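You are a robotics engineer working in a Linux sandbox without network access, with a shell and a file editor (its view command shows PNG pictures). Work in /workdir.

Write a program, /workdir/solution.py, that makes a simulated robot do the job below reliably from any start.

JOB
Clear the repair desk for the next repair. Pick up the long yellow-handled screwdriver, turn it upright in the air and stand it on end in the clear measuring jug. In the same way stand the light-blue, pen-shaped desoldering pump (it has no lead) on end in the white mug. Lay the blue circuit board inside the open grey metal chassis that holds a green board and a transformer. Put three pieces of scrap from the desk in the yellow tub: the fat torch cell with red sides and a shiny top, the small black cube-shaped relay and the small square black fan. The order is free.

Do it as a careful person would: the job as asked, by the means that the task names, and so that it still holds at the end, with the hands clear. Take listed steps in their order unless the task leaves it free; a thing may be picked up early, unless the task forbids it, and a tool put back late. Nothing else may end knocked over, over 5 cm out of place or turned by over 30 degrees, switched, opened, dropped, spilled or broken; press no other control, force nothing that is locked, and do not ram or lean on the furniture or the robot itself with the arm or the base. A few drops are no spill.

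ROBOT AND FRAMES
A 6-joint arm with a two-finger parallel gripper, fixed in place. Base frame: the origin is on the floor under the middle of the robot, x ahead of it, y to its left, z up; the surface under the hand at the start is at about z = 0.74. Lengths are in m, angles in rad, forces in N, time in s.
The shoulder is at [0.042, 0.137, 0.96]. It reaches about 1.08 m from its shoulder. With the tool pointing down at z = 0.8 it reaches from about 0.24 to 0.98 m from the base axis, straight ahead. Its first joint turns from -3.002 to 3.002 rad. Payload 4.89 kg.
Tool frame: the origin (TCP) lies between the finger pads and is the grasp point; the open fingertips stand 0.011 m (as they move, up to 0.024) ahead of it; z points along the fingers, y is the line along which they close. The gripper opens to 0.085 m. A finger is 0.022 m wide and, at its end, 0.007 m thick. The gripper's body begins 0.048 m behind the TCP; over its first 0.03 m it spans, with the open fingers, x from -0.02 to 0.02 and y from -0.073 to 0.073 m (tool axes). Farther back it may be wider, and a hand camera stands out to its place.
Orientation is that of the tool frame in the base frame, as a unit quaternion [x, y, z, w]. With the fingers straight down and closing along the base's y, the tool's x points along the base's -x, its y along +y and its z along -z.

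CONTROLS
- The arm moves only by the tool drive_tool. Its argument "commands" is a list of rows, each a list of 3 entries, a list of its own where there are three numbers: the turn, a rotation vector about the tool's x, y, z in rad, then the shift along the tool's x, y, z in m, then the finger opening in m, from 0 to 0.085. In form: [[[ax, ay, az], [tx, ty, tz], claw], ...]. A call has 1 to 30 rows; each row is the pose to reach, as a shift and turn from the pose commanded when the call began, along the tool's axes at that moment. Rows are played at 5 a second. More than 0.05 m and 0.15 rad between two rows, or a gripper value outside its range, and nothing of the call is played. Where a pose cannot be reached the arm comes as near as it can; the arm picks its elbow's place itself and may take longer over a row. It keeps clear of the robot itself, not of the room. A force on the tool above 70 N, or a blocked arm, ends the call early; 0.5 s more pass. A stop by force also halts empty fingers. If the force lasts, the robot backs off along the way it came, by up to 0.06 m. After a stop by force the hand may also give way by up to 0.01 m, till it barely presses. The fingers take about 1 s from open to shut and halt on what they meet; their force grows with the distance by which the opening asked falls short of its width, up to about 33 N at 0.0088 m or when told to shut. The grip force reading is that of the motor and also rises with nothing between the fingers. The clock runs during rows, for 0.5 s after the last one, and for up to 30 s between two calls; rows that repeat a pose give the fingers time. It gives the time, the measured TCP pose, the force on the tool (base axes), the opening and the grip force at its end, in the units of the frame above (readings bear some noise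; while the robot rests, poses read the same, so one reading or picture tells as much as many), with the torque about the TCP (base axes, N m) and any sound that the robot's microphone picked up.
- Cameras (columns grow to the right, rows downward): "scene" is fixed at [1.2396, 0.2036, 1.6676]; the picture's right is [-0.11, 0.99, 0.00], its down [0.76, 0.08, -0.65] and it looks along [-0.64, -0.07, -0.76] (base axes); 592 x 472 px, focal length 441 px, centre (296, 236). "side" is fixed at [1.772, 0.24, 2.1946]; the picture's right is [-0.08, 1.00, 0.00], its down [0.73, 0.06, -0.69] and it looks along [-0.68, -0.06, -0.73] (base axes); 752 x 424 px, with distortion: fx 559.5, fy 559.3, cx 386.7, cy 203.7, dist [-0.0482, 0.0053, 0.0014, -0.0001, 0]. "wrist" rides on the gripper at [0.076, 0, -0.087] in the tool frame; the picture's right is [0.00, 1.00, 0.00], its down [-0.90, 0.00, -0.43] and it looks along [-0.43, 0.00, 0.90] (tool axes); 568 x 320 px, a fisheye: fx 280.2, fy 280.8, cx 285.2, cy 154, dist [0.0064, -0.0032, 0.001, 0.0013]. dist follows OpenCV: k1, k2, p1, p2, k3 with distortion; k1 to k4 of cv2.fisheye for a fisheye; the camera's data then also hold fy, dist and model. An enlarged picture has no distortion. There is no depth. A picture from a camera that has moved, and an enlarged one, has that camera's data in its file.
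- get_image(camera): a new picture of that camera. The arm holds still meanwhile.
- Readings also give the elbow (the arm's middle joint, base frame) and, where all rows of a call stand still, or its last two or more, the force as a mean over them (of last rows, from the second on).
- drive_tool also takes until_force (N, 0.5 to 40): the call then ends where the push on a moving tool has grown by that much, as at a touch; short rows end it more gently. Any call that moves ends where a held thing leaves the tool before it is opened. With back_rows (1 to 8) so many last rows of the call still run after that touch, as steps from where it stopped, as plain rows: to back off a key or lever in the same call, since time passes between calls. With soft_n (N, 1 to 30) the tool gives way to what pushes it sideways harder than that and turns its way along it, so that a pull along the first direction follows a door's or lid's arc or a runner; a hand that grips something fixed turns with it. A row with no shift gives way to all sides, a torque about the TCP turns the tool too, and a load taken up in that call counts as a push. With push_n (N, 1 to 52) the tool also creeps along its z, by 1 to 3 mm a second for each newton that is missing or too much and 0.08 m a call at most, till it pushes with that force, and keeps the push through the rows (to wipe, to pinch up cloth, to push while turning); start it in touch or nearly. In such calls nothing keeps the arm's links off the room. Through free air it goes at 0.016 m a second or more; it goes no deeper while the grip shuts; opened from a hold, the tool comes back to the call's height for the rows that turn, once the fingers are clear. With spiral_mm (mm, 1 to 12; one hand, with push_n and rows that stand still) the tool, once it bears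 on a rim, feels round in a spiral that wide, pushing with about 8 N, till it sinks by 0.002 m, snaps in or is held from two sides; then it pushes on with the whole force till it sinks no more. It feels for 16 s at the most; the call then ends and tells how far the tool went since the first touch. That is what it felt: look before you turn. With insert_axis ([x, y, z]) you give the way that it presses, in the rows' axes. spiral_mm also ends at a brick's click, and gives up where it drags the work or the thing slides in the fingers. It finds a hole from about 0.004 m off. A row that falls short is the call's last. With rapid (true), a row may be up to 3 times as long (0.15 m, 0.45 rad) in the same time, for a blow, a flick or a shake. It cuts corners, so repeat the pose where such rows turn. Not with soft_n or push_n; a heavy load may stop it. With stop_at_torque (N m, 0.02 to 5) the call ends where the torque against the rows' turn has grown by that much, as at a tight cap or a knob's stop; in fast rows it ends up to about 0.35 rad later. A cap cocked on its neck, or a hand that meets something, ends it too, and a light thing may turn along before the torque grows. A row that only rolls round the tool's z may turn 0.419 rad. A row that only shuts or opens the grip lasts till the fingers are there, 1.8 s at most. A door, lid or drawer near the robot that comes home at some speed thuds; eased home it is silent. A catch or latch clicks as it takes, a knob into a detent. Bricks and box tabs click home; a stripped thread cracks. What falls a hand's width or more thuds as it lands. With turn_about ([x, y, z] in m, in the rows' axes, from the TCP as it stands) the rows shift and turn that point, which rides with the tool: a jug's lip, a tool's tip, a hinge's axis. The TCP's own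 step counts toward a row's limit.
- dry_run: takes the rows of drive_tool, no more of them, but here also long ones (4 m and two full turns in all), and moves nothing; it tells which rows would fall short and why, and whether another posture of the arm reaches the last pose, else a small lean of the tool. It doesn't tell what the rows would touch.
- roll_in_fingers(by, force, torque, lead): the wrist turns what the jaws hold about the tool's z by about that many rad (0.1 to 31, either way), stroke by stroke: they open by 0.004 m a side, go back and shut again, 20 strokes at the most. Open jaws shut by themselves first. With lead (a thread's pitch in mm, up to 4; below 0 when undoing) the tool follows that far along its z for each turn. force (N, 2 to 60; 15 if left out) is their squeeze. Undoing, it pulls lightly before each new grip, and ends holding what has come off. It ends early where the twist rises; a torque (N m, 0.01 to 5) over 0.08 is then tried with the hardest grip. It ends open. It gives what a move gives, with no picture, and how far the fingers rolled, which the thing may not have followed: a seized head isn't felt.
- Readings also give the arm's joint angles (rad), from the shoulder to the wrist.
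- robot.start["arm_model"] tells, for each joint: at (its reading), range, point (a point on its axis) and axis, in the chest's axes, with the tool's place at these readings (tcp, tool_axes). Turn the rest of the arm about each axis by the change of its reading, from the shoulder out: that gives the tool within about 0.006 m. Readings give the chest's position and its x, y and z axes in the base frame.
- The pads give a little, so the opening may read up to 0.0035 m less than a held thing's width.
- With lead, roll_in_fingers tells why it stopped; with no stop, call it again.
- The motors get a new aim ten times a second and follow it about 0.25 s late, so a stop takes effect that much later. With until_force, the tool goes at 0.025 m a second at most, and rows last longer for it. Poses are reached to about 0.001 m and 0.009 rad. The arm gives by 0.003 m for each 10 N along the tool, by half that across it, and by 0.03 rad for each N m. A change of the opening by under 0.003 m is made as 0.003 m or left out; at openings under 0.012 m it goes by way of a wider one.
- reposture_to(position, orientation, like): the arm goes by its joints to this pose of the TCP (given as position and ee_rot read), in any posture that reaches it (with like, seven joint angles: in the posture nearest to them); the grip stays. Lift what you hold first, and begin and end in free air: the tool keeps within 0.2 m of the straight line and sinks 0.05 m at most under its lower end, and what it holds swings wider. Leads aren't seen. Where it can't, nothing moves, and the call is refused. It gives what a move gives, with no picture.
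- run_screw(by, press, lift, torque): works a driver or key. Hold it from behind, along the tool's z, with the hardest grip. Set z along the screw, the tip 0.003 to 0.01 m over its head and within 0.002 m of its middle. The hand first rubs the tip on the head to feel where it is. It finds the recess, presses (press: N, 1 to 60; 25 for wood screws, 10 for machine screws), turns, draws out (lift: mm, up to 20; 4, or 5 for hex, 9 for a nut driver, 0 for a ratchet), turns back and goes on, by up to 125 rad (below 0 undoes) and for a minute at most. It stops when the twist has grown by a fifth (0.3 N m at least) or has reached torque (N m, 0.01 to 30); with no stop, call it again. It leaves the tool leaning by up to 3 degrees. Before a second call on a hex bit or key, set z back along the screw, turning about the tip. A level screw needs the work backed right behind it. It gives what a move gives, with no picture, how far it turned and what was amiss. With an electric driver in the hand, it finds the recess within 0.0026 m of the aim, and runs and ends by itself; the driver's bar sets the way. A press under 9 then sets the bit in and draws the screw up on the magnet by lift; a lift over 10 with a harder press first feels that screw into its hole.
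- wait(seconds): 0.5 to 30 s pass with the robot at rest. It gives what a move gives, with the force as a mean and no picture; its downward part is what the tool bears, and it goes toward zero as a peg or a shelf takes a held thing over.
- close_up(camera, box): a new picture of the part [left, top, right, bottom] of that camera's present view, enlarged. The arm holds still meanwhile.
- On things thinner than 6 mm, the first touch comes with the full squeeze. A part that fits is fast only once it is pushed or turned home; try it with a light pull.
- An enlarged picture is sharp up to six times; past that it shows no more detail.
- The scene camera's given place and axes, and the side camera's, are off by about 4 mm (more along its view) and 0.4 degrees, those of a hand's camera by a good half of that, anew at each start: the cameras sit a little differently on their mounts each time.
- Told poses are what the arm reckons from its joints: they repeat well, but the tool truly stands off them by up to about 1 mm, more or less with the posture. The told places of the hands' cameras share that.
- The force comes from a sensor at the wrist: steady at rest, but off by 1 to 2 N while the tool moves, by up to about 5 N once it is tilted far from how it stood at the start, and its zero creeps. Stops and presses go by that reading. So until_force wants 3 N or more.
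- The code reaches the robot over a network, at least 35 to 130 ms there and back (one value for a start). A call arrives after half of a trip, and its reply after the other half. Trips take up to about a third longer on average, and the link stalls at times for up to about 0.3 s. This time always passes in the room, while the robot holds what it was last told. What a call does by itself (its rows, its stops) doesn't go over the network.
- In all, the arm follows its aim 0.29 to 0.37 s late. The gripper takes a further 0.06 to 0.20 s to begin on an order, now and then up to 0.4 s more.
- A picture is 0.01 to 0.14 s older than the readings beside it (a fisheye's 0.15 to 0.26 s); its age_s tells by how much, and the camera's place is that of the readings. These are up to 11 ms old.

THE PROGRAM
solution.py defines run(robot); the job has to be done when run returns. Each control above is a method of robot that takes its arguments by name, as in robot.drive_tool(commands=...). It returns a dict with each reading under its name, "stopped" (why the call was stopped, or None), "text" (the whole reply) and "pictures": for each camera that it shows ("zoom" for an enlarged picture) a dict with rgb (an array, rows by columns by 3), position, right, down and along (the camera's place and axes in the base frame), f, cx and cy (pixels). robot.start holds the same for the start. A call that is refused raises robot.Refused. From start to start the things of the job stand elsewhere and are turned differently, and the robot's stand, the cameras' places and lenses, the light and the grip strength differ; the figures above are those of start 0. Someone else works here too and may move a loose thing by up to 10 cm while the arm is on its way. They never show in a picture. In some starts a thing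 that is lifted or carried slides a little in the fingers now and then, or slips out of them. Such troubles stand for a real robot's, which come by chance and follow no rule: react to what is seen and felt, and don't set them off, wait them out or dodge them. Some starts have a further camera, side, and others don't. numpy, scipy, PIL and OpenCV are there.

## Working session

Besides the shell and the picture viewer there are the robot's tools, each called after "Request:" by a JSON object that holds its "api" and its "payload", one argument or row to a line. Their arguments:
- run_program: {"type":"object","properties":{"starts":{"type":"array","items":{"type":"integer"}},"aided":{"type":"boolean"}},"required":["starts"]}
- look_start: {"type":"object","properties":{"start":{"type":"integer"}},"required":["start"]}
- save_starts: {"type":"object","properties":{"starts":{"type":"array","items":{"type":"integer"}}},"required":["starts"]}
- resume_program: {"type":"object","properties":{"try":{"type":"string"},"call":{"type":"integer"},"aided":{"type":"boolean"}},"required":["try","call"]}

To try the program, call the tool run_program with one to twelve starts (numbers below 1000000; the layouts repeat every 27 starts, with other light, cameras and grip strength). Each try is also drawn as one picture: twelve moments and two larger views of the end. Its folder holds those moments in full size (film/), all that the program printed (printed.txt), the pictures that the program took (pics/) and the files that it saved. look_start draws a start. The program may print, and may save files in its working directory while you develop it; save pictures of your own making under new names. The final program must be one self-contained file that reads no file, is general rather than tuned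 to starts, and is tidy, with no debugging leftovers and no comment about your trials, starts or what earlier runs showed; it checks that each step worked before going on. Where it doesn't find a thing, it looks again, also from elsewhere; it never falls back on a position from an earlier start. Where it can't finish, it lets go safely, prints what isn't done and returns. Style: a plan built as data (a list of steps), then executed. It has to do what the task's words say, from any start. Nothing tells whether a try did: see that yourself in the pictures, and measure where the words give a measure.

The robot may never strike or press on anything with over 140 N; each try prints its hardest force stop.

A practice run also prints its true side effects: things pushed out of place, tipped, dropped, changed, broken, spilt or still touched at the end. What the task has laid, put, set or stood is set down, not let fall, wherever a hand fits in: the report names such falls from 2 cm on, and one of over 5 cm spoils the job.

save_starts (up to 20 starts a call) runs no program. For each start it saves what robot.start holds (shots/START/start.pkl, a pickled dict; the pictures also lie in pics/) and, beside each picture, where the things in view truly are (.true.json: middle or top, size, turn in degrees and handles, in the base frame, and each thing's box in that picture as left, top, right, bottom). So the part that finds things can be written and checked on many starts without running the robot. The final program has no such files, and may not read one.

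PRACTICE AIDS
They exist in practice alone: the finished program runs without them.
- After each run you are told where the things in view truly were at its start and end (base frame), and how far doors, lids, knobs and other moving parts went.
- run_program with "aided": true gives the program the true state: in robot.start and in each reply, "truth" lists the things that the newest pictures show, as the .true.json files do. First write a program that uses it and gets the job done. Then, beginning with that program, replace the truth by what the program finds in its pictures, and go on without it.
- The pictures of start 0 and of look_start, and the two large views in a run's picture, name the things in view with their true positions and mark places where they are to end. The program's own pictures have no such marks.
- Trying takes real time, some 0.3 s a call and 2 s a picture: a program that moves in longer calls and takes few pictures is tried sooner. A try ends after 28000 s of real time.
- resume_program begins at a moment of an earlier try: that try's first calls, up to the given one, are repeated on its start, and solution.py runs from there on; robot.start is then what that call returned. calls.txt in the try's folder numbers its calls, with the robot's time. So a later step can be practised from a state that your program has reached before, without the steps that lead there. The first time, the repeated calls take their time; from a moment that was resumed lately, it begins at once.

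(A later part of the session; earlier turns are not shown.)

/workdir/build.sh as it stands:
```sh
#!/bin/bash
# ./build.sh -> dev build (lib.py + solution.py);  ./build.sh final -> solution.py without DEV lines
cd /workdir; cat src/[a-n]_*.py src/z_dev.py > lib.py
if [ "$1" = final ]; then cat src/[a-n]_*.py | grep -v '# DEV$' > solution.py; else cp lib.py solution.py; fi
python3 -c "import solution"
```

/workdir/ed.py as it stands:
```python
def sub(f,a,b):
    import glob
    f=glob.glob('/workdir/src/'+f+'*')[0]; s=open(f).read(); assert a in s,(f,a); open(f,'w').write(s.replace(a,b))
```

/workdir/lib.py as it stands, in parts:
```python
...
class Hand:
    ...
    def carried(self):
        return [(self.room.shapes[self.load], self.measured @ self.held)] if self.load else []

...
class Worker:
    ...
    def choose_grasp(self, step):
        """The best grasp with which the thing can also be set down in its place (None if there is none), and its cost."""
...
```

```bash
cd /workdir && cat src/i_poses.py src/i_zhand.py
```

```text
# ---------------------------------------------------------------- choosing poses

BACK_OFF = 0.07
LEAN = 0.14


def with_load(hand, shape, held, margin=0.001):
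    """The spheres of the hand and of the thing that it holds."""
    points = placed(held, shape.skin)
    return np.concatenate([hand, np.c_[points, np.full(len(points), margin)]])


def awkwardness(joints):
    """A cost for postures close to a joint's end or to a stretched arm; infinite for those out of reach."""
    spare = np.minimum(joints - JOINT_LOW, JOINT_HIGH - joints)
    cost = ramp(spare, 0.3, 0).max(-1) ** 2 + ramp(np.abs(np.sin(joints[..., 4])), 0.55, 0.3) ** 2
    return np.nan_to_num(cost, nan=np.inf)


def tightness(gaps, wanted):
    return np.maximum(1 - gaps / wanted, 0) ** 2


def survey_postures(desk, count=12):
    """Postures high over the desk from which the hand's camera sees all of it several times."""
    points = desk.points[::4, ::4][desk.beyond[::4, ::4] < 0]
    outward = unit((points - SHOULDER) * (1, 1, 0))
    points = np.concatenate([points, (points + 0.15 * outward + 0.12 * UP)[length(points - SHOULDER) > 0.75]])
    ring, heading = combinations(np.arange(4), np.radians(np.arange(-130, 131, 10) + RANDOM.uniform(-5, 5)))
    reach, tilt = np.array([0.43, 0.56, 0.66, 0.64])[ring], np.array([-0.42, -0.2, 0.0, 0.3])[ring]
    tools = pose(SHOULDER) @ turn('z', heading) @ at(reach, 0, HIGH - SHOULDER[2]) @ turn('y', np.pi - tilt)
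    joints = joints_for(tools)
    free = Room().clearance(joints, hand_spheres(OPEN)) > 0.02
    local = placed(inverse(tools @ CAMERA), points)
    across, down = local[..., 0] / local[..., 2], local[..., 1] / local[..., 2]
    seen = (local[..., 2] > 0) & (np.abs(across) < 0.55) & (down > -0.55) & (down < 0.15)
    wanted, chosen = 1 / (1 + (length(points - points.mean(0)) / 0.5) ** 4), []
    while len(chosen) < count and free.any():
        chosen.append(np.argmax((seen @ wanted + 1) * free))
        wanted[seen[chosen[-1]]] *= 0.45
        free &= length(tools[:, :3, 3] - tools[chosen[-1], :3, 3]) > 0.11
    return joints[sorted(chosen, key=lambda k: heading[k])]


def look_postures(room, name, joints, hand, earlier):
    """Postures, the best first, that give the hand's camera a clear view of a thing, unlike the earlier views."""
    shape, count = room.shapes[name], 2500
    middle, distance = placed(room.where[name], shape.middle), RANDOM.uniform(0.22, 0.42, count) + shape.radius
    slant, (heading, roll) = RANDOM.uniform(0.1, 0.9, count), RANDOM.uniform(-np.pi, np.pi, (2, count))
    cameras = (pose(middle) @ turn('z', heading) @ turn('y', np.pi - slant) @ at(0, 0, -distance) @ turn('z', roll)
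               @ turn('x', RANDOM.uniform(-0.25, -0.12, count)) @ turn('y', RANDOM.normal(0, 0.12, count)))
    postures = joints_for(cameras @ inverse(CAMERA))
    own, aim = placed(inverse(CAMERA), hand[:, :3]), unit(placed(inverse(cameras), middle))
    beside = np.arccos(np.clip(aim @ unit(own).T, -1, 1)) - hand[:, 3] / length(own)
    cost = (0.7 * joint_span(postures, joints) + awkwardness(postures) + np.abs(slant - 0.35) + distance
            + 2 * tightness(beside[:, own[:, 2] > 0.05].min(1), 0.8 * shape.radius / distance) + np.abs(aim[:, 0]))
    for view in earlier:
        cost += 2 * ramp(length(unit(view.eye - middle) - unit(cameras[:, :3, 3] - middle)), 0.6, 0.1)
    best = np.argsort(cost)[:400]
    rays = middle + (cameras[best, None, :3, 3] - middle) * np.linspace(0.15, 1, 25)[:, None]
    hidden = tightness(room.distance(rays, without=(name, 'clutter', *room.contents(name))).min(1), 0.05)
    gaps = room.clearance(postures[best], hand)
    order = np.argsort(cost[best] + 3 * hidden + 3 * tightness(gaps, 0.045))
    return postures[best[order[gaps[order] > 0.02]]]


@dataclass
class Grasp:
    """The tool's pose in the frame of the thing, and the opening with which it comes."""
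    tool: np.ndarray
    width: float
    opening: float
    cost: float


def grasps(room, name, grips, frame):
    """The ways in which the hand can take a thing that lies at this frame, the best first."""
    found = []
    for grip in grips:
        pitches = np.arange(-0.2, 1.11, 0.1) if grip.pitch else np.arange(-1, 1.01, 0.125)
        yaw, pitch, roll, flip = combinations(grip.yaws, pitches, (-0.14, -0.07, 0, 0.07, 0.14), (0, np.pi))
        tools = pose(grip.spot) @ turn('z', yaw) @ turn('x', roll) @ turn('y', np.pi - pitch) @ turn('z', flip)
        x, y, z = np.abs(tools[:, 2, :3].T)
        for play in (0.012, 0.006):
            opening = min(OPEN, grip.width + 2 * play)
            uneven = y * (opening + grip.width + 0.01) / 2
            lowest = np.maximum(0.003, grip.lowest - uneven)
            bite = (grip.spot[2] - lowest - 0.011 * x - (opening / 2 + 0.005) * y) / z
            cost = grip.cost + 0.8 * (pitch - grip.pitch) ** 2 + 6 * np.abs(roll) + 40 * (0.012 - play)
            poses, usable = tools @ at(0, 0, bite - fingertip(grip.width)), lowest + uneven < grip.lowest + 0.005
            for back in (0, 0.03, BACK_OFF):
                joints = joints_for(frame @ poses[usable] @ at(0, 0, -back))
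                gaps = room.clearance(joints, hand_spheres(opening), (name, 'clutter'), True)
                loose = room.clearance(joints, hand_spheres(opening), room.where, True)
                cost[usable] += awkwardness(joints) / 2 + tightness(gaps, 0.022) + 0.6 * tightness(loose, 0.014)
                usable[usable] = gaps > 0.003
            found += [Grasp(poses[k], grip.width, opening, cost[k]) for k in np.flatnonzero(usable)]
    return sorted(found, key=lambda grasp: grasp.cost)


def best_slide(room, desk, name, limit):
    """A grasp and a shift that slide a thing to where taking it costs less than the limit; None if there are none."""
    shape, frame, best = room.shapes[name], room.where[name], None
    holds = grasps(room, name, shape.slides, frame)[:30]
    tools = np.reshape([frame @ hold.tool for hold in holds], (-1, 4, 4))
    for way, far in zip(*combinations(round_angles(12), (0.045, 0.09) if holds else ())):
        shifts = pose(np.outer(np.linspace(0.25, 1, 4) * far, (np.cos(way), np.sin(way), 0)))
        swept = placed(shifts @ frame, shape.skin)
        if room.distance(swept, without=(name,)).min() < 0.008 or not desk.bears(swept[-1]):
            continue
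        ends = [shifts[1] @ tools, shifts[-1] @ tools, shifts[-1] @ tools @ at(0, 0, -BACK_OFF)]
        gaps = np.min([room.clearance(joints_for(end), hand_spheres(0.04), (name, 'clutter'), True) for end in ends], 0)
        effort = [hold.cost for hold in holds] + 3 * tightness(gaps, 0.022)
        for grasp in grasps(room, name, shape.grips, shifts[-1] @ frame)[:1] if gaps[effort.argmin()] > 0.004 else ():
            cost = grasp.cost + 0.6 * effort.min() + 3 * far
            if cost < limit:
                best, limit = (holds[effort.argmin()], shifts[-1]), cost
    return best


# ---------------------------------------------------------------- the kinds of step

@dataclass
class Placing:
    """The thing's poses in the frame of its container: over it, down in it, and leant on the rim if it is a rod."""
    over: np.ndarray
    down: np.ndarray
    leant: np.ndarray
    further: float
    cost: float


@dataclass(frozen=True)
class Lay:
    """Lay a thing in an open box; level weighs keeping it level, aside weighs leaving room beside it."""
    thing: str
    into: str
    level: float = 1.0
    aside: float = 0.0
    play, tolerance = 0.004, 0.005

    def placing(self, room, held, width, posture):
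        """The lowest place in the box to which the hand can lower the thing and where it can open."""
        shape, box, frame = room.shapes[self.thing], room.shapes[self.into], room.where[self.into]
        fingers = hand_spheres(min(OPEN, width + 2 * self.play))
        hand = with_load(fingers, shape, held, -0.003)

        def judge(spots, _=None, raised=(0, 0.025, 0.055, 0.1)):
            corners = placed(spots, shape.corners)
            low, fall = corners[..., 2].min(1) - box.floor, placed(spots, shape.middle)[:, 2] - box.floor - shape.middle[2]
            cost = (30 * fall + 40 * np.maximum(fall - 0.016, 0) + 300 * np.maximum(-low, 0)
                    + 2 * self.level * (1 - spots[:, 2, 2])
                    + self.aside * (np.minimum(corners[..., 0].max(1), -corners[..., 0].min(1)) / shape.half[0] - 1)
                    + 500 * np.maximum((np.abs(corners[..., :2]) - box.half[:2] + 0.005).max((1, 2)), 0))
            gaps = np.full(len(spots), FAR)
            for height in raised:
                some = gaps > -0.006
                joints = joints_for(frame @ at(0, 0, height) @ spots[some] @ inverse(held))
                gaps[some] = np.minimum(gaps[some], room.clearance(joints, hand, (self.thing,), True) - 0.02 * height)
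                cost[some] += np.fmin(awkwardness(joints) + 0.5 * joint_span(joints, posture), 9) / len(raised)
            return -cost - 3 * tightness(gaps, 0.007) - 0.3 * tightness(gaps, 0.02)

        count = 4000
        level = turn('z', RANDOM.uniform(-np.pi, np.pi, count))
        lean = np.cross((level @ inverse(held))[:, :3, 2], -UP) * RANDOM.uniform(0, 1, (count, 1))
        turned = twisted(lean + RANDOM.normal(0, 0.08, (count, 3))) @ level
        corners = placed(turned, shape.corners)
        x, y = (RANDOM.uniform(0, 1, (count, 2)) * (2 * box.half[:2] - 0.012 - np.ptp(corners[..., :2], axis=1))
                - box.half[:2] + 0.006 - corners[..., :2].min(1)).T
        spots = at(x, y, box.floor - corners[..., 2].min(1) + RANDOM.uniform(0, 0.2, count) ** 2) @ turned
        spots = spots[~np.isnan(joints_for(frame @ spots @ inverse(held))[:, 0])]
        spots = spots[room.distance(placed(frame @ spots, shape.skin), without=(self.thing,)).min(1) > 0.002][:600]
        if not len(spots):
            return None
        spot, mark = max((climb(judge, spot, [0.005] * 3 + [0.12] * 3, 0.08, 0.002, 24)
                          for spot in spots[np.argsort(-judge(spots, raised=(0, 0.055)))[:4]]), key=itemgetter(1))
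        lower = joints_for(frame @ at(0, 0, -0.002 * np.arange(1, 8)) @ spot @ inverse(held))
        further = 0.002 * np.cumprod(room.clearance(lower, fingers, (self.thing,), True) > 0.002).sum()
        return Placing(at(0, 0, 0.1) @ spot, spot, None, further, -mark) if -mark < 8 else None

    def resting_poses(self, room):
        """Poses, in the frame of the box, in which the thing may have come to lie; most near its last known one."""
        box, last = room.shapes[self.into], inverse(room.where[self.into]) @ room.where[self.thing]
        x, y, yaw = (RANDOM.normal(0, (0.03, 0.03, 1.5), (1500, 3)) * RANDOM.uniform(0, 1, (1500, 1)) ** 2).T
        return (at(last[0, 3] + x, last[1, 3] + y, box.floor + RANDOM.choice((0, 0.02), 1500))
                @ turn('z', np.arctan2(last[1, 0], last[0, 0]) + yaw))

    def fulfilled(self, room, poses):
        """Whether the thing, at these poses in the frame of the box, lies down inside it."""
        middle, box = placed(poses, room.shapes[self.thing].middle), room.shapes[self.into]
        return np.all(np.abs(middle[..., :2]) < box.half[:2] - 0.008, -1) & (middle[..., 2] < 1.6 * box.half[2])


@dataclass(frozen=True)
class Stand:
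    """Stand a rod, tip down, in a vessel."""
    thing: str
    into: str
    play, tolerance = 0.009, 0.02

    def leaning(self, room, spin, lean):
        """Frames at the rod's tip, with z along the rod, in which it stands on the floor and touches the rim."""
        vessel, rod = room.shapes[self.into], room.shapes[self.thing].parts[0]
        wall = vessel.parts[0]
        aside = np.sign(lean) * (wall.top[0] - wall.wall - rod.foot[0] / np.cos(lean))
        return turn('z', spin) @ at(aside - (wall.span[1] - vessel.floor) * np.tan(lean), 0, vessel.floor) @ turn('y', lean)

    def tip_down(self, room, roll=0.0):
        rod = room.shapes[self.thing]
        return turn('y', np.pi / 2) @ turn('x', roll) @ at(-rod.half[0], 0, -rod.middle[2])

    def placing(self, room, held, width, posture):
        """The best turn of the hand for lowering the rod in the middle of the vessel and leaning it on the rim."""
        vessel, fingers, closing = room.shapes[self.into], hand_spheres(width + 2 * self.play), inverse(held)[:3, 1]
        spin, lean = combinations(round_angles(48), (-LEAN, LEAN))
        tip_down = self.tip_down(room, -np.arctan2(closing[2], closing[1]))
        down, leant = at(0, 0, vessel.floor) @ turn('z', spin) @ tip_down, self.leaning(room, spin, lean) @ tip_down
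        over, cost, gaps = at(0, 0, 2 * vessel.half[2] + 0.03) @ down, 0.0, FAR
        for spots, back in ((over, 0), (at(0, 0, vessel.half[2]) @ down, 0), (down, 0), (leant, 0), (leant, BACK_OFF)):
            joints = joints_for(room.where[self.into] @ spots @ inverse(held) @ at(0, 0, -back))
            gaps = np.minimum(gaps, room.clearance(joints, fingers, (self.thing,)))
            far = room.clearance(joints, fingers, (self.thing, self.into))
            cost = cost + np.fmin(awkwardness(joints) / 3 + 0.04 * joint_span(joints, posture), 9) + 0.3 * tightness(far, 0.045)
        cost += 2 * tightness(gaps, 0.01)
        k = np.argmin(cost)
        return Placing(over[k], down[k], leant[k], 0.012, cost[k]) if gaps[k] > -0.002 else None

    def resting_poses(self, room):
        """Poses, in the frame of the vessel, in which the rod may have come to lean."""
        return self.leaning(room, *combinations(round_angles(60), np.arange(0.05, 0.6, 0.05))) @ self.tip_down(room)

    def fulfilled(self, room, poses):
        """Whether the rod, at these poses in the frame of the vessel, stands inside it."""
        tips = poses @ inverse(self.tip_down(room))
        return (length(tips[..., :3, 3]) < 1.3 * room.shapes[self.into].parts[0].top[0]) & (tips[..., 2, 2] > 0.75)


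# ---------------------------------------------------------------- driving the robot

class Hand:
    """The robot's controls, in terms of poses in the base frame; load names what it holds, and held tells how."""

    def __init__(self, robot, room):
        self.robot, self.room, self.reading = robot, room, robot.start
        self.aim, self.order, self.load, self.held = self.measured, OPEN, None, None

    @property
    def measured(self):
        return pose(self.reading['position'], Rotation.from_quat(self.reading['ee_rot']).as_matrix())

    @property
    def joints(self):
        return np.delete(self.reading['joint angles'], 2)

    @property
    def width(self):
        return float(np.clip(self.reading['grip_width'], 0, OPEN))

    def spheres(self):
        fingers = hand_spheres(self.width)
        return with_load(fingers, self.room.shapes[self.load], self.held) if self.load else fingers

    def carried(self):
        return [(self.room.shapes[self.load], self.measured @ self.held)] if self.load else []

    def call(self, control, **arguments):
        try:
            return getattr(self.robot, control)(**arguments)
        except self.robot.Refused as refusal:
            raise Setback(f'the robot refused: {refusal}') from refusal

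    def view(self, camera, box):
        reply = self.call('close_up', camera=camera, box=[int(value) for value in box])
        shot_taken(camera, self, reply)  # DEV
        return View(reply['pictures']['zoom'], body_spheres(self.joints, hand_spheres(self.width)))

    def drive(self, poses, **options):
        """Play the poses as rows; returns why the robot stopped early, or None."""
        for batch in np.array_split(np.asarray(poses), -(-len(poses) // 30)):
            change = inverse(self.aim) @ batch
            rows = [[vector.tolist(), shift.tolist(), self.order]
                    for vector, shift in zip(turn_vector(change), change[:, :3, 3])]
            self.reading = self.call('drive_tool', commands=rows, **options)
            self.aim, why = batch[-1], self.reading['stopped']
            if why or length(self.aim[:3, 3] - self.measured[:3, 3]) > 0.012:
                self.aim, why = self.measured, why or 'the arm fell short'
                note('stop', self.reading['t'], why[:70], self.reading['contact_force'], self.aim[:3, 3], self.width)  # DEV
                if 'left the tool' in why:
                    self.reading = self.call('wait', seconds=1.0)
            if self.load and self.width < 0.008:
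                self.lose_load()
            if why:
                return why
        return None

    def go(self, joints):
        """Go to a posture by a way that keeps clear of the room, slowing down at each bend."""
        route = None if np.isnan(joints[0]) else find_route(self.room, self.joints, joints, self.spheres())
        if route is None:
            raise Blocked('the arm has no clear way')
        poses = [self.aim]
        for start, end in zip(route, route[1:]):
            line = tool_pose(np.linspace(start, end, 200))
            change = inverse(line[:-1]) @ line[1:]
            rows = np.cumsum(np.maximum(length(change[:, :3, 3]) / 0.04, length(turn_vector(change)) / 0.12) + 1e-6)
            pace = np.clip(np.sqrt(0.5 * np.minimum(rows, rows[-1] - rows)), 0.2, 1)
            clock = np.cumsum(np.diff(rows, prepend=0) / pace)
            shares = np.interp(np.linspace(0, clock[-1], int(clock[-1]) + 2)[1:], clock, np.linspace(0, 1, 200)[1:])
            poses += list(tool_pose(start + shares[:, None] * (end - start)))
        why = self.drive(poses[1:] + poses[-1:])
        if why:
            reached = np.abs(np.array(poses) - self.aim).sum((1, 2)).argmin()
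            self.glide(poses[max(0, reached - 2)])
            raise Setback(why)

    def glide(self, target, step=0.015, **options):
        """Go to the target in a straight line."""
        change = inverse(self.aim) @ target
        steps = 1 + int(max(length(change[:3, 3]), length(turn_vector(change)) / 5) / step)
        return self.drive([*between(self.aim, target, steps), target], **options)

    def feel_towards(self, target):
        """Go slowly to the target, or till something is touched; returns how far short of it the hand ended."""
        return length(target[:3, 3] - self.aim[:3, 3]) if self.glide(target, 0.005, until_force=4.0) else 0.0

    def grip(self, width):
        self.order = float(np.clip(width, 0, OPEN))
        self.drive([self.aim] * 2)

    def take(self, name):
        self.load, self.held = name, inverse(self.measured) @ self.room.where.pop(name)
        self.room.inside.pop(name, None)

    def let_go(self, play):
        self.room.where[self.load], self.load = self.measured @ self.held, None
        self.grip(self.width + 2 * play)

    def lose_load(self):
        name, frame, self.load = self.load, self.measured @ self.held, None
        self.room.where[name] = on_desk(*frame[:2, 3], np.arctan2(frame[1, 0], frame[0, 0]))
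        self.room.upset.add(name)
        raise Setback(f'the {name} slipped out of the fingers')
```

```bash
cd /workdir && cat src/j_look.py src/k_work.py src/z_dev.py
```

```text
# ---------------------------------------------------------------- looking

SEEN, SURE = 0.35, 0.52


class Scout:
    """Keeps the picture of the room up to date, moving the hand's camera to where it sees best."""

    def __init__(self, hand, room):
        self.hand, self.room, self.desk = hand, room, None
        self.wrist_shift = self.scene_shift = np.eye(4)
        self.overview = View(hand.robot.start['pictures']['scene'], np.zeros((0, 4)))

    def wrist_view(self):
        rows, columns = self.hand.robot.start['pictures']['wrist']['rgb'].shape[:2]
        view = self.hand.view('wrist', ((columns - rows) / 2, 0, (columns + rows) / 2, rows))
        view.frame = view.frame @ self.wrist_shift
        return view

    def scene_views(self, points):
        """The fixed camera's view round these points, if it has one."""
        spots, size = self.overview.pixels(points), np.array(self.overview.free.shape[::-1])
        low, high = np.maximum(spots.min(0) - 25, 0), np.minimum(spots.max(0) + 25, size)
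        if (high - low).min() < 40:
            return []
        view = self.hand.view('scene', (*low, *high))
        view.frame = self.scene_shift @ view.frame
        return [view]

    def sweep(self):
        """Views of the whole desk by the hand's camera and by the fixed one."""
        desk = self.desk or Desk([self.overview])
        postures, wrist = survey_postures(desk), []
        for joints in postures[::1 if self.hand.joints[0] < postures[:, 0].mean() else -1]:
            with suppress(Blocked):
                self.hand.go(joints)
                wrist.append(self.wrist_view())
        points = desk.points[desk.beyond < 0.1]
        spots = self.overview.pixels(points)
        quarter = (spots > np.median(spots, 0)) @ (1, 2)
        return wrist, [view for k in np.unique(quarter) for view in self.scene_views(points[quarter == k])]

    def survey(self):
        """Find everything: the things of the job, the tall fixtures and the clutter between them."""
        hand, where = self.hand, self.room.where
        hand.glide(at(0, 0, HIGH - hand.aim[2, 3]) @ hand.aim, 0.035)
        wrist, scene = self.sweep()
        self.align_wrist(wrist)
        self.desk = Desk(wrist + scene)
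        self.locate(('tub', 'chassis', 'mug', 'screwdriver', 'pump'), wrist)
        self.align_scene(scene)
        self.locate((*FIXTURES, 'jug', 'board', 'cell', 'fan', 'relay'), wrist + scene)
        for name, turns in (('lamp', 72), ('steam cleaner', 2)):
            if name in where:
                frames = where[name] @ turn('z', round_angles(turns))
                where[name] = frames[np.argmax(frames[:, :3, 0] @ (where[name][:3, 3] - self.desk.middle))]
        self.room.clutter = Clutter(wrist + scene, self.desk, self.room.solids())
        dump('survey', self)  # DEV

    def align_wrist(self, views):
        """Shift the hand's camera so that it sees the finger pads where they are."""
        def judge(frames, blur):
            return sum(view.agreement(PADS, view.frame @ inverse(CAMERA) @ frames, blur)[0] for view in views)

        for view in views:
            view.free = np.ones_like(view.free)
        if views:
            seen_at = climb(judge, np.eye(4), (0.004, 0.004, 0.004, 0, 0, 0), PADS.radius, 0.0003, 60)[0]
            self.wrist_shift = inverse(seen_at @ CAMERA) @ CAMERA
            note('wrist shift', self.wrist_shift[:3, 3] * 1000, judge(seen_at[None], 0.0003) / len(views))  # DEV
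        for view in views:
            view.frame = view.frame @ self.wrist_shift

    def align_scene(self, views):
        """Shift the fixed camera so that it sees the things where the hand's camera found them."""
        solids, middle = self.room.solids(), pose(self.desk.middle)

        def judge(frames, blur):
            return sum(score(shape, views, frames @ inverse(middle) @ frame, blur) for shape, frame in solids)

        if solids and views:
            self.scene_shift = middle @ inverse(climb(judge, middle, (0.008, 0.008, 0.002, 0, 0, 0.004), 0.6, 0.002)[0])
        for view in views:
            view.frame = self.scene_shift @ view.frame

    def locate(self, names, views):
        for name in names:
            for frame, _, _ in self.candidates(name, views)[:1]:
                self.room.where[name] = frame

    def matches(self, name, views, ground, finest):
        """The frame, score and shape of each match, the best first; a thing that was upset may lie on its side."""
        shapes = [SHAPES[name]] + (TOPPLED.get(name, []) if name in self.room.upset else [])
        found = [(frame, mark, shape) for shape in shapes for frame, mark in search(shape, views, ground, finest)]
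        found.sort(key=itemgetter(1), reverse=True)
        return [match for k, match in enumerate(found) if all(apart(match[0], better[0]) > 0.02 for better in found[:k])]

    def candidates(self, name, views):
        """Where on the whole desk the thing may be, the likeliest match first."""
        views = [view.without(self.room.solids((name,)) + self.hand.carried()) for view in views]
        found = self.matches(name, views, self.desk.ground(0.25 if name in FIXTURES else 0.04), 0.002)
        note('cand', name, [(f[:2, 3], m) for f, m, _ in found[:3]])  # DEV
        return [match for match in found if match[1] > 0.2]

    def look_at(self, name, earlier):
        for joints in look_postures(self.room, name, self.hand.joints, self.hand.spheres(), earlier)[:3]:
            with suppress(Blocked):
                self.hand.go(joints)
                return [self.wrist_view().without(self.hand.carried())]
        return []

    def look_near(self, name, radius):
        """Look for a thing round its last known place, from up to three sides; True once it is surely seen."""
        room, views = self.room, []
        for needed in (SURE + 0.04, SURE - 0.04, SURE - 0.08):
            views += self.look_at(name, views)
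            found = self.matches(name, views, self.desk.ground(2.0, room.where[name][:3, 3], radius), 0.0012)
            note('near', name, len(views), [(f[:2, 3], m) for f, m, _ in found[:2]])  # DEV
            if found and found[0][1] > needed:
                frame, _, room.shapes[name] = found[0]
                far = apart(frame, room.where[name]) > 0.04
                room.move(name, frame)
                return not far or self.look_near(name, 0.035)
        return False

    def inspect(self, name):
        """Find out exactly where a thing is, over the whole desk if need be."""
        room, last = self.room, self.room.where.get(name)
        if last is not None and self.look_near(name, 0.16):
            return
        if last is not None:
            room.move(name, last)
        found = self.candidates(name, sum(self.sweep(), []))[:3]
        for frame, _, _ in found:
            room.move(name, frame)
            if self.look_near(name, 0.07):
                return
        if found:
            room.move(name, found[0][0])
        raise Setback(f'the {name} is not to be found')

    def track(self, name, views):
        """Correct a thing's place a little from the first view that takes it in; False if it is no longer there."""
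        shape, frame = self.room.shapes[name], self.room.where[name]
        sights = [view.without(self.hand.carried()).agreement(shape, frame[None], 0.002)[2][0] for view in views]
        views = [view for view, sight in zip(views, sights) if sight > 0.3][:1]
        if not views:
            note('track', name, 'unseen', sights)  # DEV
            return True
        found, mark = max((climb(partial(score, shape, views), frame, (doubt, doubt, 0, 0, 0, 10 * doubt * bool(shape.symmetry)),
                                 shape.radius, 0.001) for doubt in (0.002, 0.01)), key=itemgetter(1))
        note('track', name, sights, (found - frame)[:2, 3] * 1000, mark)  # DEV
        if mark > SEEN and apart(views[0].frame, frame) < 0.6:
            self.room.move(name, found)
        return mark > SEEN and apart(found, frame) < 0.009

    def fit_load(self, views):
        """Correct how the held thing sits in the fingers; returns how far that moved any point of it."""
        hand = self.hand
        (shape, before), tool = hand.carried()[0], hand.measured

        def judge(tools, blur):
            return score(shape, views, tools @ hand.held, blur) - 4 * apart(tools, tool)

        found, mark = max((climb(judge, tool, doubt * np.array([0.003, 0.0002, 0.003, 0.01, 0.06, 0.01]),
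                                 2 * shape.radius, 0.001, 60) for doubt in (1, 4)), key=itemgetter(1))
        note('load', hand.load, (inverse(tool) @ found)[:3, 3] * 1000, turn_vector(inverse(tool) @ found), mark, judge(tool[None], 0.001)[0], hand.width)  # DEV
        if mark > max(SEEN, judge(tool[None], 0.001)[0] + 0.08):
            hand.held = inverse(tool) @ found @ hand.held
        return length(placed(tool @ hand.held, shape.corners) - placed(before, shape.corners)).max()


# ---------------------------------------------------------------- doing the job

class Worker:
    """Carries out the steps of the plan, checking each move by sight and touch."""

    def __init__(self, robot):
        self.room = Room()
        self.hand = Hand(robot, self.room)
        self.scout = Scout(self.hand, self.room)
        self.tried, self.taken_at = [], None
        self.rest = joints_for(at(0, 0, HIGH - self.hand.aim[2, 3]) @ self.hand.aim)

    def choose_grasp(self, step):
        """The best grasp with which the thing can also be set down in its place (None if there is none), and its cost."""
        room, tried, best = self.room, [], (None, np.inf)
        frame = room.where[step.thing]

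        def cost(grasp):
            tool = frame @ grasp.tool
            again = sum(np.abs(tool - other).max() < 0.2 and apart(tool, other) < 0.02 for other in self.tried)
            return grasp.cost + 0.6 * again + 0.15 * joint_span(self.hand.joints, joints_for(tool))

        choices = [(cost(grasp), grasp) for grasp in grasps(room, step.thing, room.shapes[step.thing].grips, frame)]
        for effort, grasp in sorted(choices, key=itemgetter(0)):
            held = inverse(grasp.tool)
            kind = np.r_[held[:3, 2], 5 * held[:3, 3], 40 * grasp.width]
            if effort + 0.2 * len(tried) > best[1]:
                break
            if all(length(kind - other) > 0.22 for other in tried):
                tried.append(kind)
                placing = step.placing(room, held, grasp.width, joints_for(frame @ grasp.tool))
                note('  grasp', held[:3, 2], grasp.opening, effort, placing and placing.cost)  # DEV
                if placing:
                    best = min(best, (grasp, effort + max(placing.cost - 1.7, 0)), key=itemgetter(1))
        return best

    @contextmanager
    def holding(self, name, grasp):
        """Bring the fingers round a thing, watching that it stays where it is, and shut them; back off afterwards."""
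        hand, target = self.hand, self.room.where[name] @ grasp.tool
        self.tried.append(target)
        hand.grip(grasp.opening)
        hand.go(joints_for(target @ at(0, 0, -BACK_OFF)))
        try:
            for back in (0.03, 0.0, None):
                if not self.scout.track(name, [self.scout.wrist_view()]):
                    raise Setback(f'the {name} has been moved')
                if back is not None and hand.feel_towards(self.room.where[name] @ grasp.tool @ at(0, 0, -back)) > 0.007:
                    raise Setback(f'the fingers met something on the way to the {name}')
            if grasp.width:
                hand.grip(0)
                note('shut', name, hand.width, hand.reading['contact_force'])  # DEV
                if abs(hand.width - grasp.width) > 0.005 + 0.14 * grasp.width:
                    self.room.upset.add(name)
                    raise Setback(f'the fingers did not close on the {name}')
            yield
        finally:
            if not hand.load:
                hand.grip(grasp.opening)
            hand.glide(hand.aim @ at(0, 0, (target - hand.aim)[2, 3] / target[2, 2] - BACK_OFF), 0.01)

    def slide(self, name, grasp, shift):
        note('SLIDE', name, grasp.cost, shift[:2, 3])  # DEV
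        with self.holding(name, grasp):
            self.hand.glide(at(0, 0, 0.001 if grasp.width else -0.001) @ self.hand.aim)
            self.hand.glide(shift @ self.hand.aim, 0.005, until_force=12.0)
            note('slid', self.hand.reading['contact_force'])  # DEV
            self.room.move(name, shift @ self.room.where[name])

    def pick_up(self, step):
        name = step.thing
        self.scout.inspect(name)
        grasp, cost = self.choose_grasp(step)
        way = best_slide(self.room, self.scout.desk, name, cost - 0.7) if cost > 2 else None
        if way:
            self.slide(name, *way)
            self.scout.inspect(name)
            grasp, _ = self.choose_grasp(step)
        if grasp is None:
            raise Setback(f'the hand has no room to take the {name}')
        with self.holding(name, grasp):
            self.taken_at = self.hand.aim
            self.hand.take(name)

    def bring_over(self, step):
        """Carry the thing over its place, seeing how it sits in the hand and whether the container is still there."""
        hand, room, scout, placing = self.hand, self.room, self.scout, None
        for _ in range(7):
            views = [scout.wrist_view()]
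            if isinstance(step, Stand):
                solids = hand.carried() + [(room.shapes[step.into], room.where[step.into])] * bool(placing)
                views += scout.scene_views(np.concatenate([placed(frame, shape.corners) for shape, frame in solids]))
            slid = scout.fit_load(views)
            if placing and not scout.track(step.into, views):
                scout.inspect(step.into)
            elif placing and slid < step.tolerance:
                return placing
            placing = step.placing(room, hand.held, hand.width, hand.joints)
            if placing is None:
                break
            note('placing', placing.cost, placing.down[:3, 3], placing.down[2, :3], placing.further, self.tool_for(step, placing.down)[2, :3])  # DEV
            hand.go(joints_for(self.tool_for(step, placing.over)))
        raise Setback(f'the hand cannot bring the {step.thing} into the {step.into}')

    def tool_for(self, step, spot, higher=0.0):
        """The tool's pose that puts the held thing at this spot of its container."""
        return at(0, 0, higher) @ self.room.where[step.into] @ spot @ inverse(self.hand.held)

    def lower(self, step, placing):
        """Lower the thing till it touches; returns how far above its planned place it is, or None if that went wrong."""
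        hand = self.hand
        hand.glide(self.tool_for(step, placing.over))
        over = hand.aim
        short = hand.feel_towards(self.tool_for(step, placing.down, -placing.further)) - placing.further
        note('down', short, hand.reading['contact_force'])  # DEV
        if short < 0.012 and self.scout.track(step.into, [self.scout.wrist_view()]):
            return short
        hand.glide(over)
        return None

    def set_down(self, step):
        hand = self.hand
        for _ in range(3):
            placing = self.bring_over(step)
            short = self.lower(step, placing)
            if short is not None:
                break
            self.scout.inspect(step.into)
        else:
            raise Setback(f'the {step.thing} does not go into the {step.into}')
        if placing.leant is None:
            hand.let_go(step.play)
            hand.glide(at(0, 0, 0.09) @ hand.aim, 0.01)
        else:
            hand.glide(self.tool_for(step, placing.leant, short + 0.001), 0.004)
            hand.let_go(step.play)
            hand.glide(hand.aim @ at(0, 0, -BACK_OFF), 0.01)

    def is_done(self, step):
        """Look, from up to three sides, whether the thing is in its container as the step asks."""
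        room, scout = self.room, self.scout
        shape, box, frame = room.shapes[step.thing], room.shapes[step.into], room.where.get(step.into)
        if frame is None or step.thing not in room.where:
            return False
        if np.any(np.abs((inverse(frame) @ room.where[step.thing])[:2, 3]) > box.half[:2] + 0.01):
            return False
        views, poses = [scout.wrist_view()], step.resting_poses(room)
        poses = frame @ poses[step.fulfilled(room, poses)]
        while len(poses):
            judge = partial(score, shape, views[-1:])
            found, mark = max((climb(judge, start, [0.002] * 3 + [0.04] * 3, shape.radius, 0.0012)
                               for start in poses[np.argsort(-judge(poses, 0.002))[:3]]), key=itemgetter(1))
            note('done?', step.thing, mark, (inverse(frame) @ found)[:3, 3], found[2, :3])  # DEV
            if mark > SEEN + 0.05 and step.fulfilled(room, inverse(frame) @ found):
                room.where[step.thing], room.inside[step.thing] = found, step.into
                return True
            more = scout.look_at(step.thing, views) if len(views) < 3 else []
            if not more:
                break
            views += more
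        return False

    def put_back(self):
        """Set the held thing down where it was taken or, failing that, right below the hand."""
        hand = self.hand
        with suppress(Setback):
            hand.go(joints_for(self.taken_at @ at(0, 0, -BACK_OFF)))
            hand.feel_towards(self.taken_at)
        for shape, frame in hand.carried():
            with suppress(Setback):
                hand.feel_towards(at(0, 0, DESK - placed(frame, shape.corners)[:, 2].min()) @ hand.aim)
                hand.let_go(0.006)
                hand.glide(hand.aim @ at(0, 0, -BACK_OFF))

    def attempt(self, step):
        """Try a step once; returns what went wrong, or None."""
        try:
            if self.room.clutter is None:
                self.scout.survey()
            if not self.is_done(step):
                self.scout.inspect(step.into)
                self.pick_up(step)
                self.set_down(step)
                if not self.is_done(step):
                    raise Setback(f'the {step.thing} is not seen in the {step.into}')
        except Setback as setback:
            note('SETBACK', self.hand.reading['t'], setback)  # DEV
            if self.hand.load:
                self.put_back()
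            return setback
        note('DONE', step.thing, self.hand.reading['t'])  # DEV
        return None

    def withdraw(self):
        with suppress(Setback):
            self.hand.go(self.rest)


PLAN = [
    Lay('board', 'chassis', level=3.0),
    Lay('fan', 'tub', aside=1.5),
    Lay('cell', 'tub', level=10.0),
    Lay('relay', 'tub'),
    Stand('screwdriver', 'jug'),
    Stand('pump', 'mug'),
]


def run(robot):
    variant(robot)  # DEV
    worker, undone = Worker(robot), dict.fromkeys(PLAN)
    for tries in (4, 2):
        for step in list(undone):
            for _ in range(tries):
                undone[step] = worker.attempt(step)
                if undone[step] is None:
                    del undone[step]
                    break
    worker.withdraw()
    worker.scout.scene_views(worker.scout.desk.points[worker.scout.desk.beyond < 0])  # DEV
    for step, setback in undone.items():
        print(f'Not done: the {step.thing} is not in the {step.into} ({setback}).')


import json, pickle, time
META, T0 = [], time.process_time()
def fmt(x):
    if isinstance(x, (list, tuple, np.ndarray)): return '[' + ' '.join(fmt(y) for y in x) + ']'
    return ('%.3f' % x if abs(x) < 3 else '%.1f' % x) if isinstance(x, (float, np.floating)) else str(x)
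def note(*a):
    with open('log.txt', 'a') as f: f.write('%d #%d ' % (time.process_time() - T0, len(META) - 1) + ' '.join(fmt(x) for x in a) + '\n')
def shot_taken(cam, hand, reply):
    META.append(dict(tag='', cam=cam, t=hand.reading['t'], joints=hand.joints.tolist(), width=hand.width, truth=reply.get('truth', []), load=hand.load,
                     where={k: v.tolist() for k, v in {**hand.room.where, **hand.carried()}.items()}))
    json.dump(META, open('meta.json', 'w'))
def dump(tag, scout):
    np.savez_compressed('clutter.npz', h=(scout.room.clutter.gaps == 0).sum(-1).astype(np.uint8), origin=scout.room.clutter.origin, shift=scout.scene_shift)
def variant(robot):
    global LEAN
    LEAN = (0.08, 0.14, 0.2)[int(robot.start['pictures']['scene']['rgb'].sum()) % 3]
    note('LEAN', LEAN)
```

```bash
cd /workdir && python3 - <<'E'
from ed import sub
sub('k_', "cost - 0.7) if cost > 2 else None", "cost - 0.7) if cost > 2 else None")
sub('k_', """        grasp, cost = self.choose_grasp(step)
        way =""", """        grasp = self.choose_grasp(step)
        cost = grasp.cost if grasp else np.inf
        way =""")
sub('k_', "            grasp, _ = self.choose_grasp(step)", "            grasp = self.choose_grasp(step)")
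sub('k_', '''"""The best grasp with which the thing can also be set down in its place (None if there is none), and its cost."""''', '''"""The best grasp with which the thing can also be set down in its place; None if there is none."""''')
sub('k_', """key=itemgetter(1))
        return best
""", """key=itemgetter(1))
        return best[0]
""")
sub('z_', "{**hand.room.where, **hand.carried()}", "{**hand.room.where, **{hand.load: f for _, f in hand.carried()}}")
E
./build.sh && cp -r src bak/src_ctx4_0 && cat tvlib.py && cat summ.py | head -30
```

```text
import json,glob,time,sys,re
import numpy as np,cv2
from lib import *
import common
from mont import mont
TN={'cell':'red torch cell','tub':'flat cell tub','screwdriver':'blunt flat screwdriver','jug':'jug','pump':'desoldering pump','mug':'test mug','board':'circuit board','chassis':'open receiver chassis','relay':'relay','fan':'salvaged fan'}
def deskpose(s):
    f=common.frame(s)
    R,t=f if f else (np.eye(3),np.array([0,.1,0]))
    return pose(t,R)
def tframes(lists,s):
    T={};Y={}
    for L in lists:
        for t in L:
            if t['name']=='relay' and t['size'][2]<0.02: continue
            if 'centre' in t: Y.setdefault(t['name'],t.get('yaw',0))
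            if t['name'] not in T or ('top' in t and 'top' not in T[t['name']]): T[t['name']]=t
    F={}
    for n,tn in TN.items():
        if tn in T:
            t=T[tn]; c=t.get('top',t.get('centre')); F[n]=on_desk(c[0],c[1],np.radians(Y.get(tn,t['yaw'])))
            if 'top' not in t and n=='mug': F[n]=F[n]@at(-.017,0)
    D=deskpose(s)
    F['lamp']=D@on_desk(.648,-.283,-1.23);F['steam cleaner']=D@on_desk(.859,-.308,-np.pi/2);F['cabinet']=D@on_desk(.929,.383,np.pi/2)
    return F
def load(run):
    meta=json.load(open(run+'/meta.json')); s=int(re.search(r'start(\d+)',run).group(1))
    V=[]
    for m,f in zip(meta,sorted(glob.glob(run+'/pics/*zoom.png'))):
        v=View(common.loadpic(f),body_spheres(np.array(m['joints']),hand_spheres(min(m['width'],.085)))); v.tag=m['tag']; v.file=f; v.cam=m['cam']; v.joints=np.array(m['joints']); V.append(v)
    return V,tframes([list(common.truth(s%27).values())]+[m['truth'] for m in meta],s),s
def overlay(v,shape,frames,pad=1.5,size=300,cols=[(0,0,255),(0,255,0),(255,0,255)]):
    c=v.pixels(shape.corners,frames[0]); m=(c.min(0)+c.max(0))/2; h=min(400,np.ptp(c,axis=0).max()/2*pad)
    if h==400: m=np.array(v.rgb.shape[1::-1])/2; h=300
    k=size/2/h; M=np.array([[k,0,size/2-k*m[0]],[0,k,size/2-k*m[1]]])
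    im=v.rgb[...,::-1].copy(); im[v.free==0,1]//=2
    im=cv2.warpAffine(im,M,(size,size),flags=cv2.INTER_CUBIC)
    p,r,a,b,cr,_=shape.edges
    for F,col in zip(frames,cols):
        e=placed(inverse(F),v.eye); fa,fb=((e-p)*a).sum(1)>0,((e-p)*b).sum(1)>0
        ok=(fa!=fb)|((cr>0)&(fa|shape.clear))
        for q in v.pixels(p[ok],F):
            q=M@np.r_[q,1]
            if np.abs(q).max()<5000: cv2.circle(im,(int(q[0]*8),int(q[1]*8)),8,col,-1,cv2.LINE_AA,3)
    return im
RUNS=sorted(glob.glob('runs/006*'))+['runs/005_start25']
def views_of(shape, views, frame):
    return [view for view in views if view.free[view.cells(view.pixels(shape.edges[0], frame))].mean() > 0.12]


import json,glob,sys,pickle
import numpy as np
def truth(s):
    T={}
    for c in ['scene','side','wrist']:
        try: d=json.load(open(f'shots/{s}/pics/000_{c}.true.json'))
        except: continue
        for t in d['things']: T.setdefault(t['name'],t)
    return T
if __name__=='__main__':
  S=sorted(int(x.split('/')[1]) for x in glob.glob('shots/*'))
  names=set()
  for s in S: names|=set(truth(s))
  print(names)
  for n in ["red torch cell","flat cell tub","blunt flat screwdriver","jug","desoldering pump","test mug","circuit board","open receiver chassis","relay","salvaged fan"]:
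    print(n)
    for s in S:
        t=truth(s).get(n)
        if t: print('  ',s,t.get('centre',t.get('top')),t['size'],t['yaw'],t.get('tilt'),t.get('foot_top_z'),t.get('handles',''))
        else: print('  ',s,None)
  for s in S:
    d=pickle.load(open(f'shots/{s}/start.pkl','rb'))
    print(s,d['position'],d['chest position'],[(c,p['position'].round(2).tolist(),p['f'],p['rgb'].shape[:2]) for c,p in d['pictures'].items()])
```

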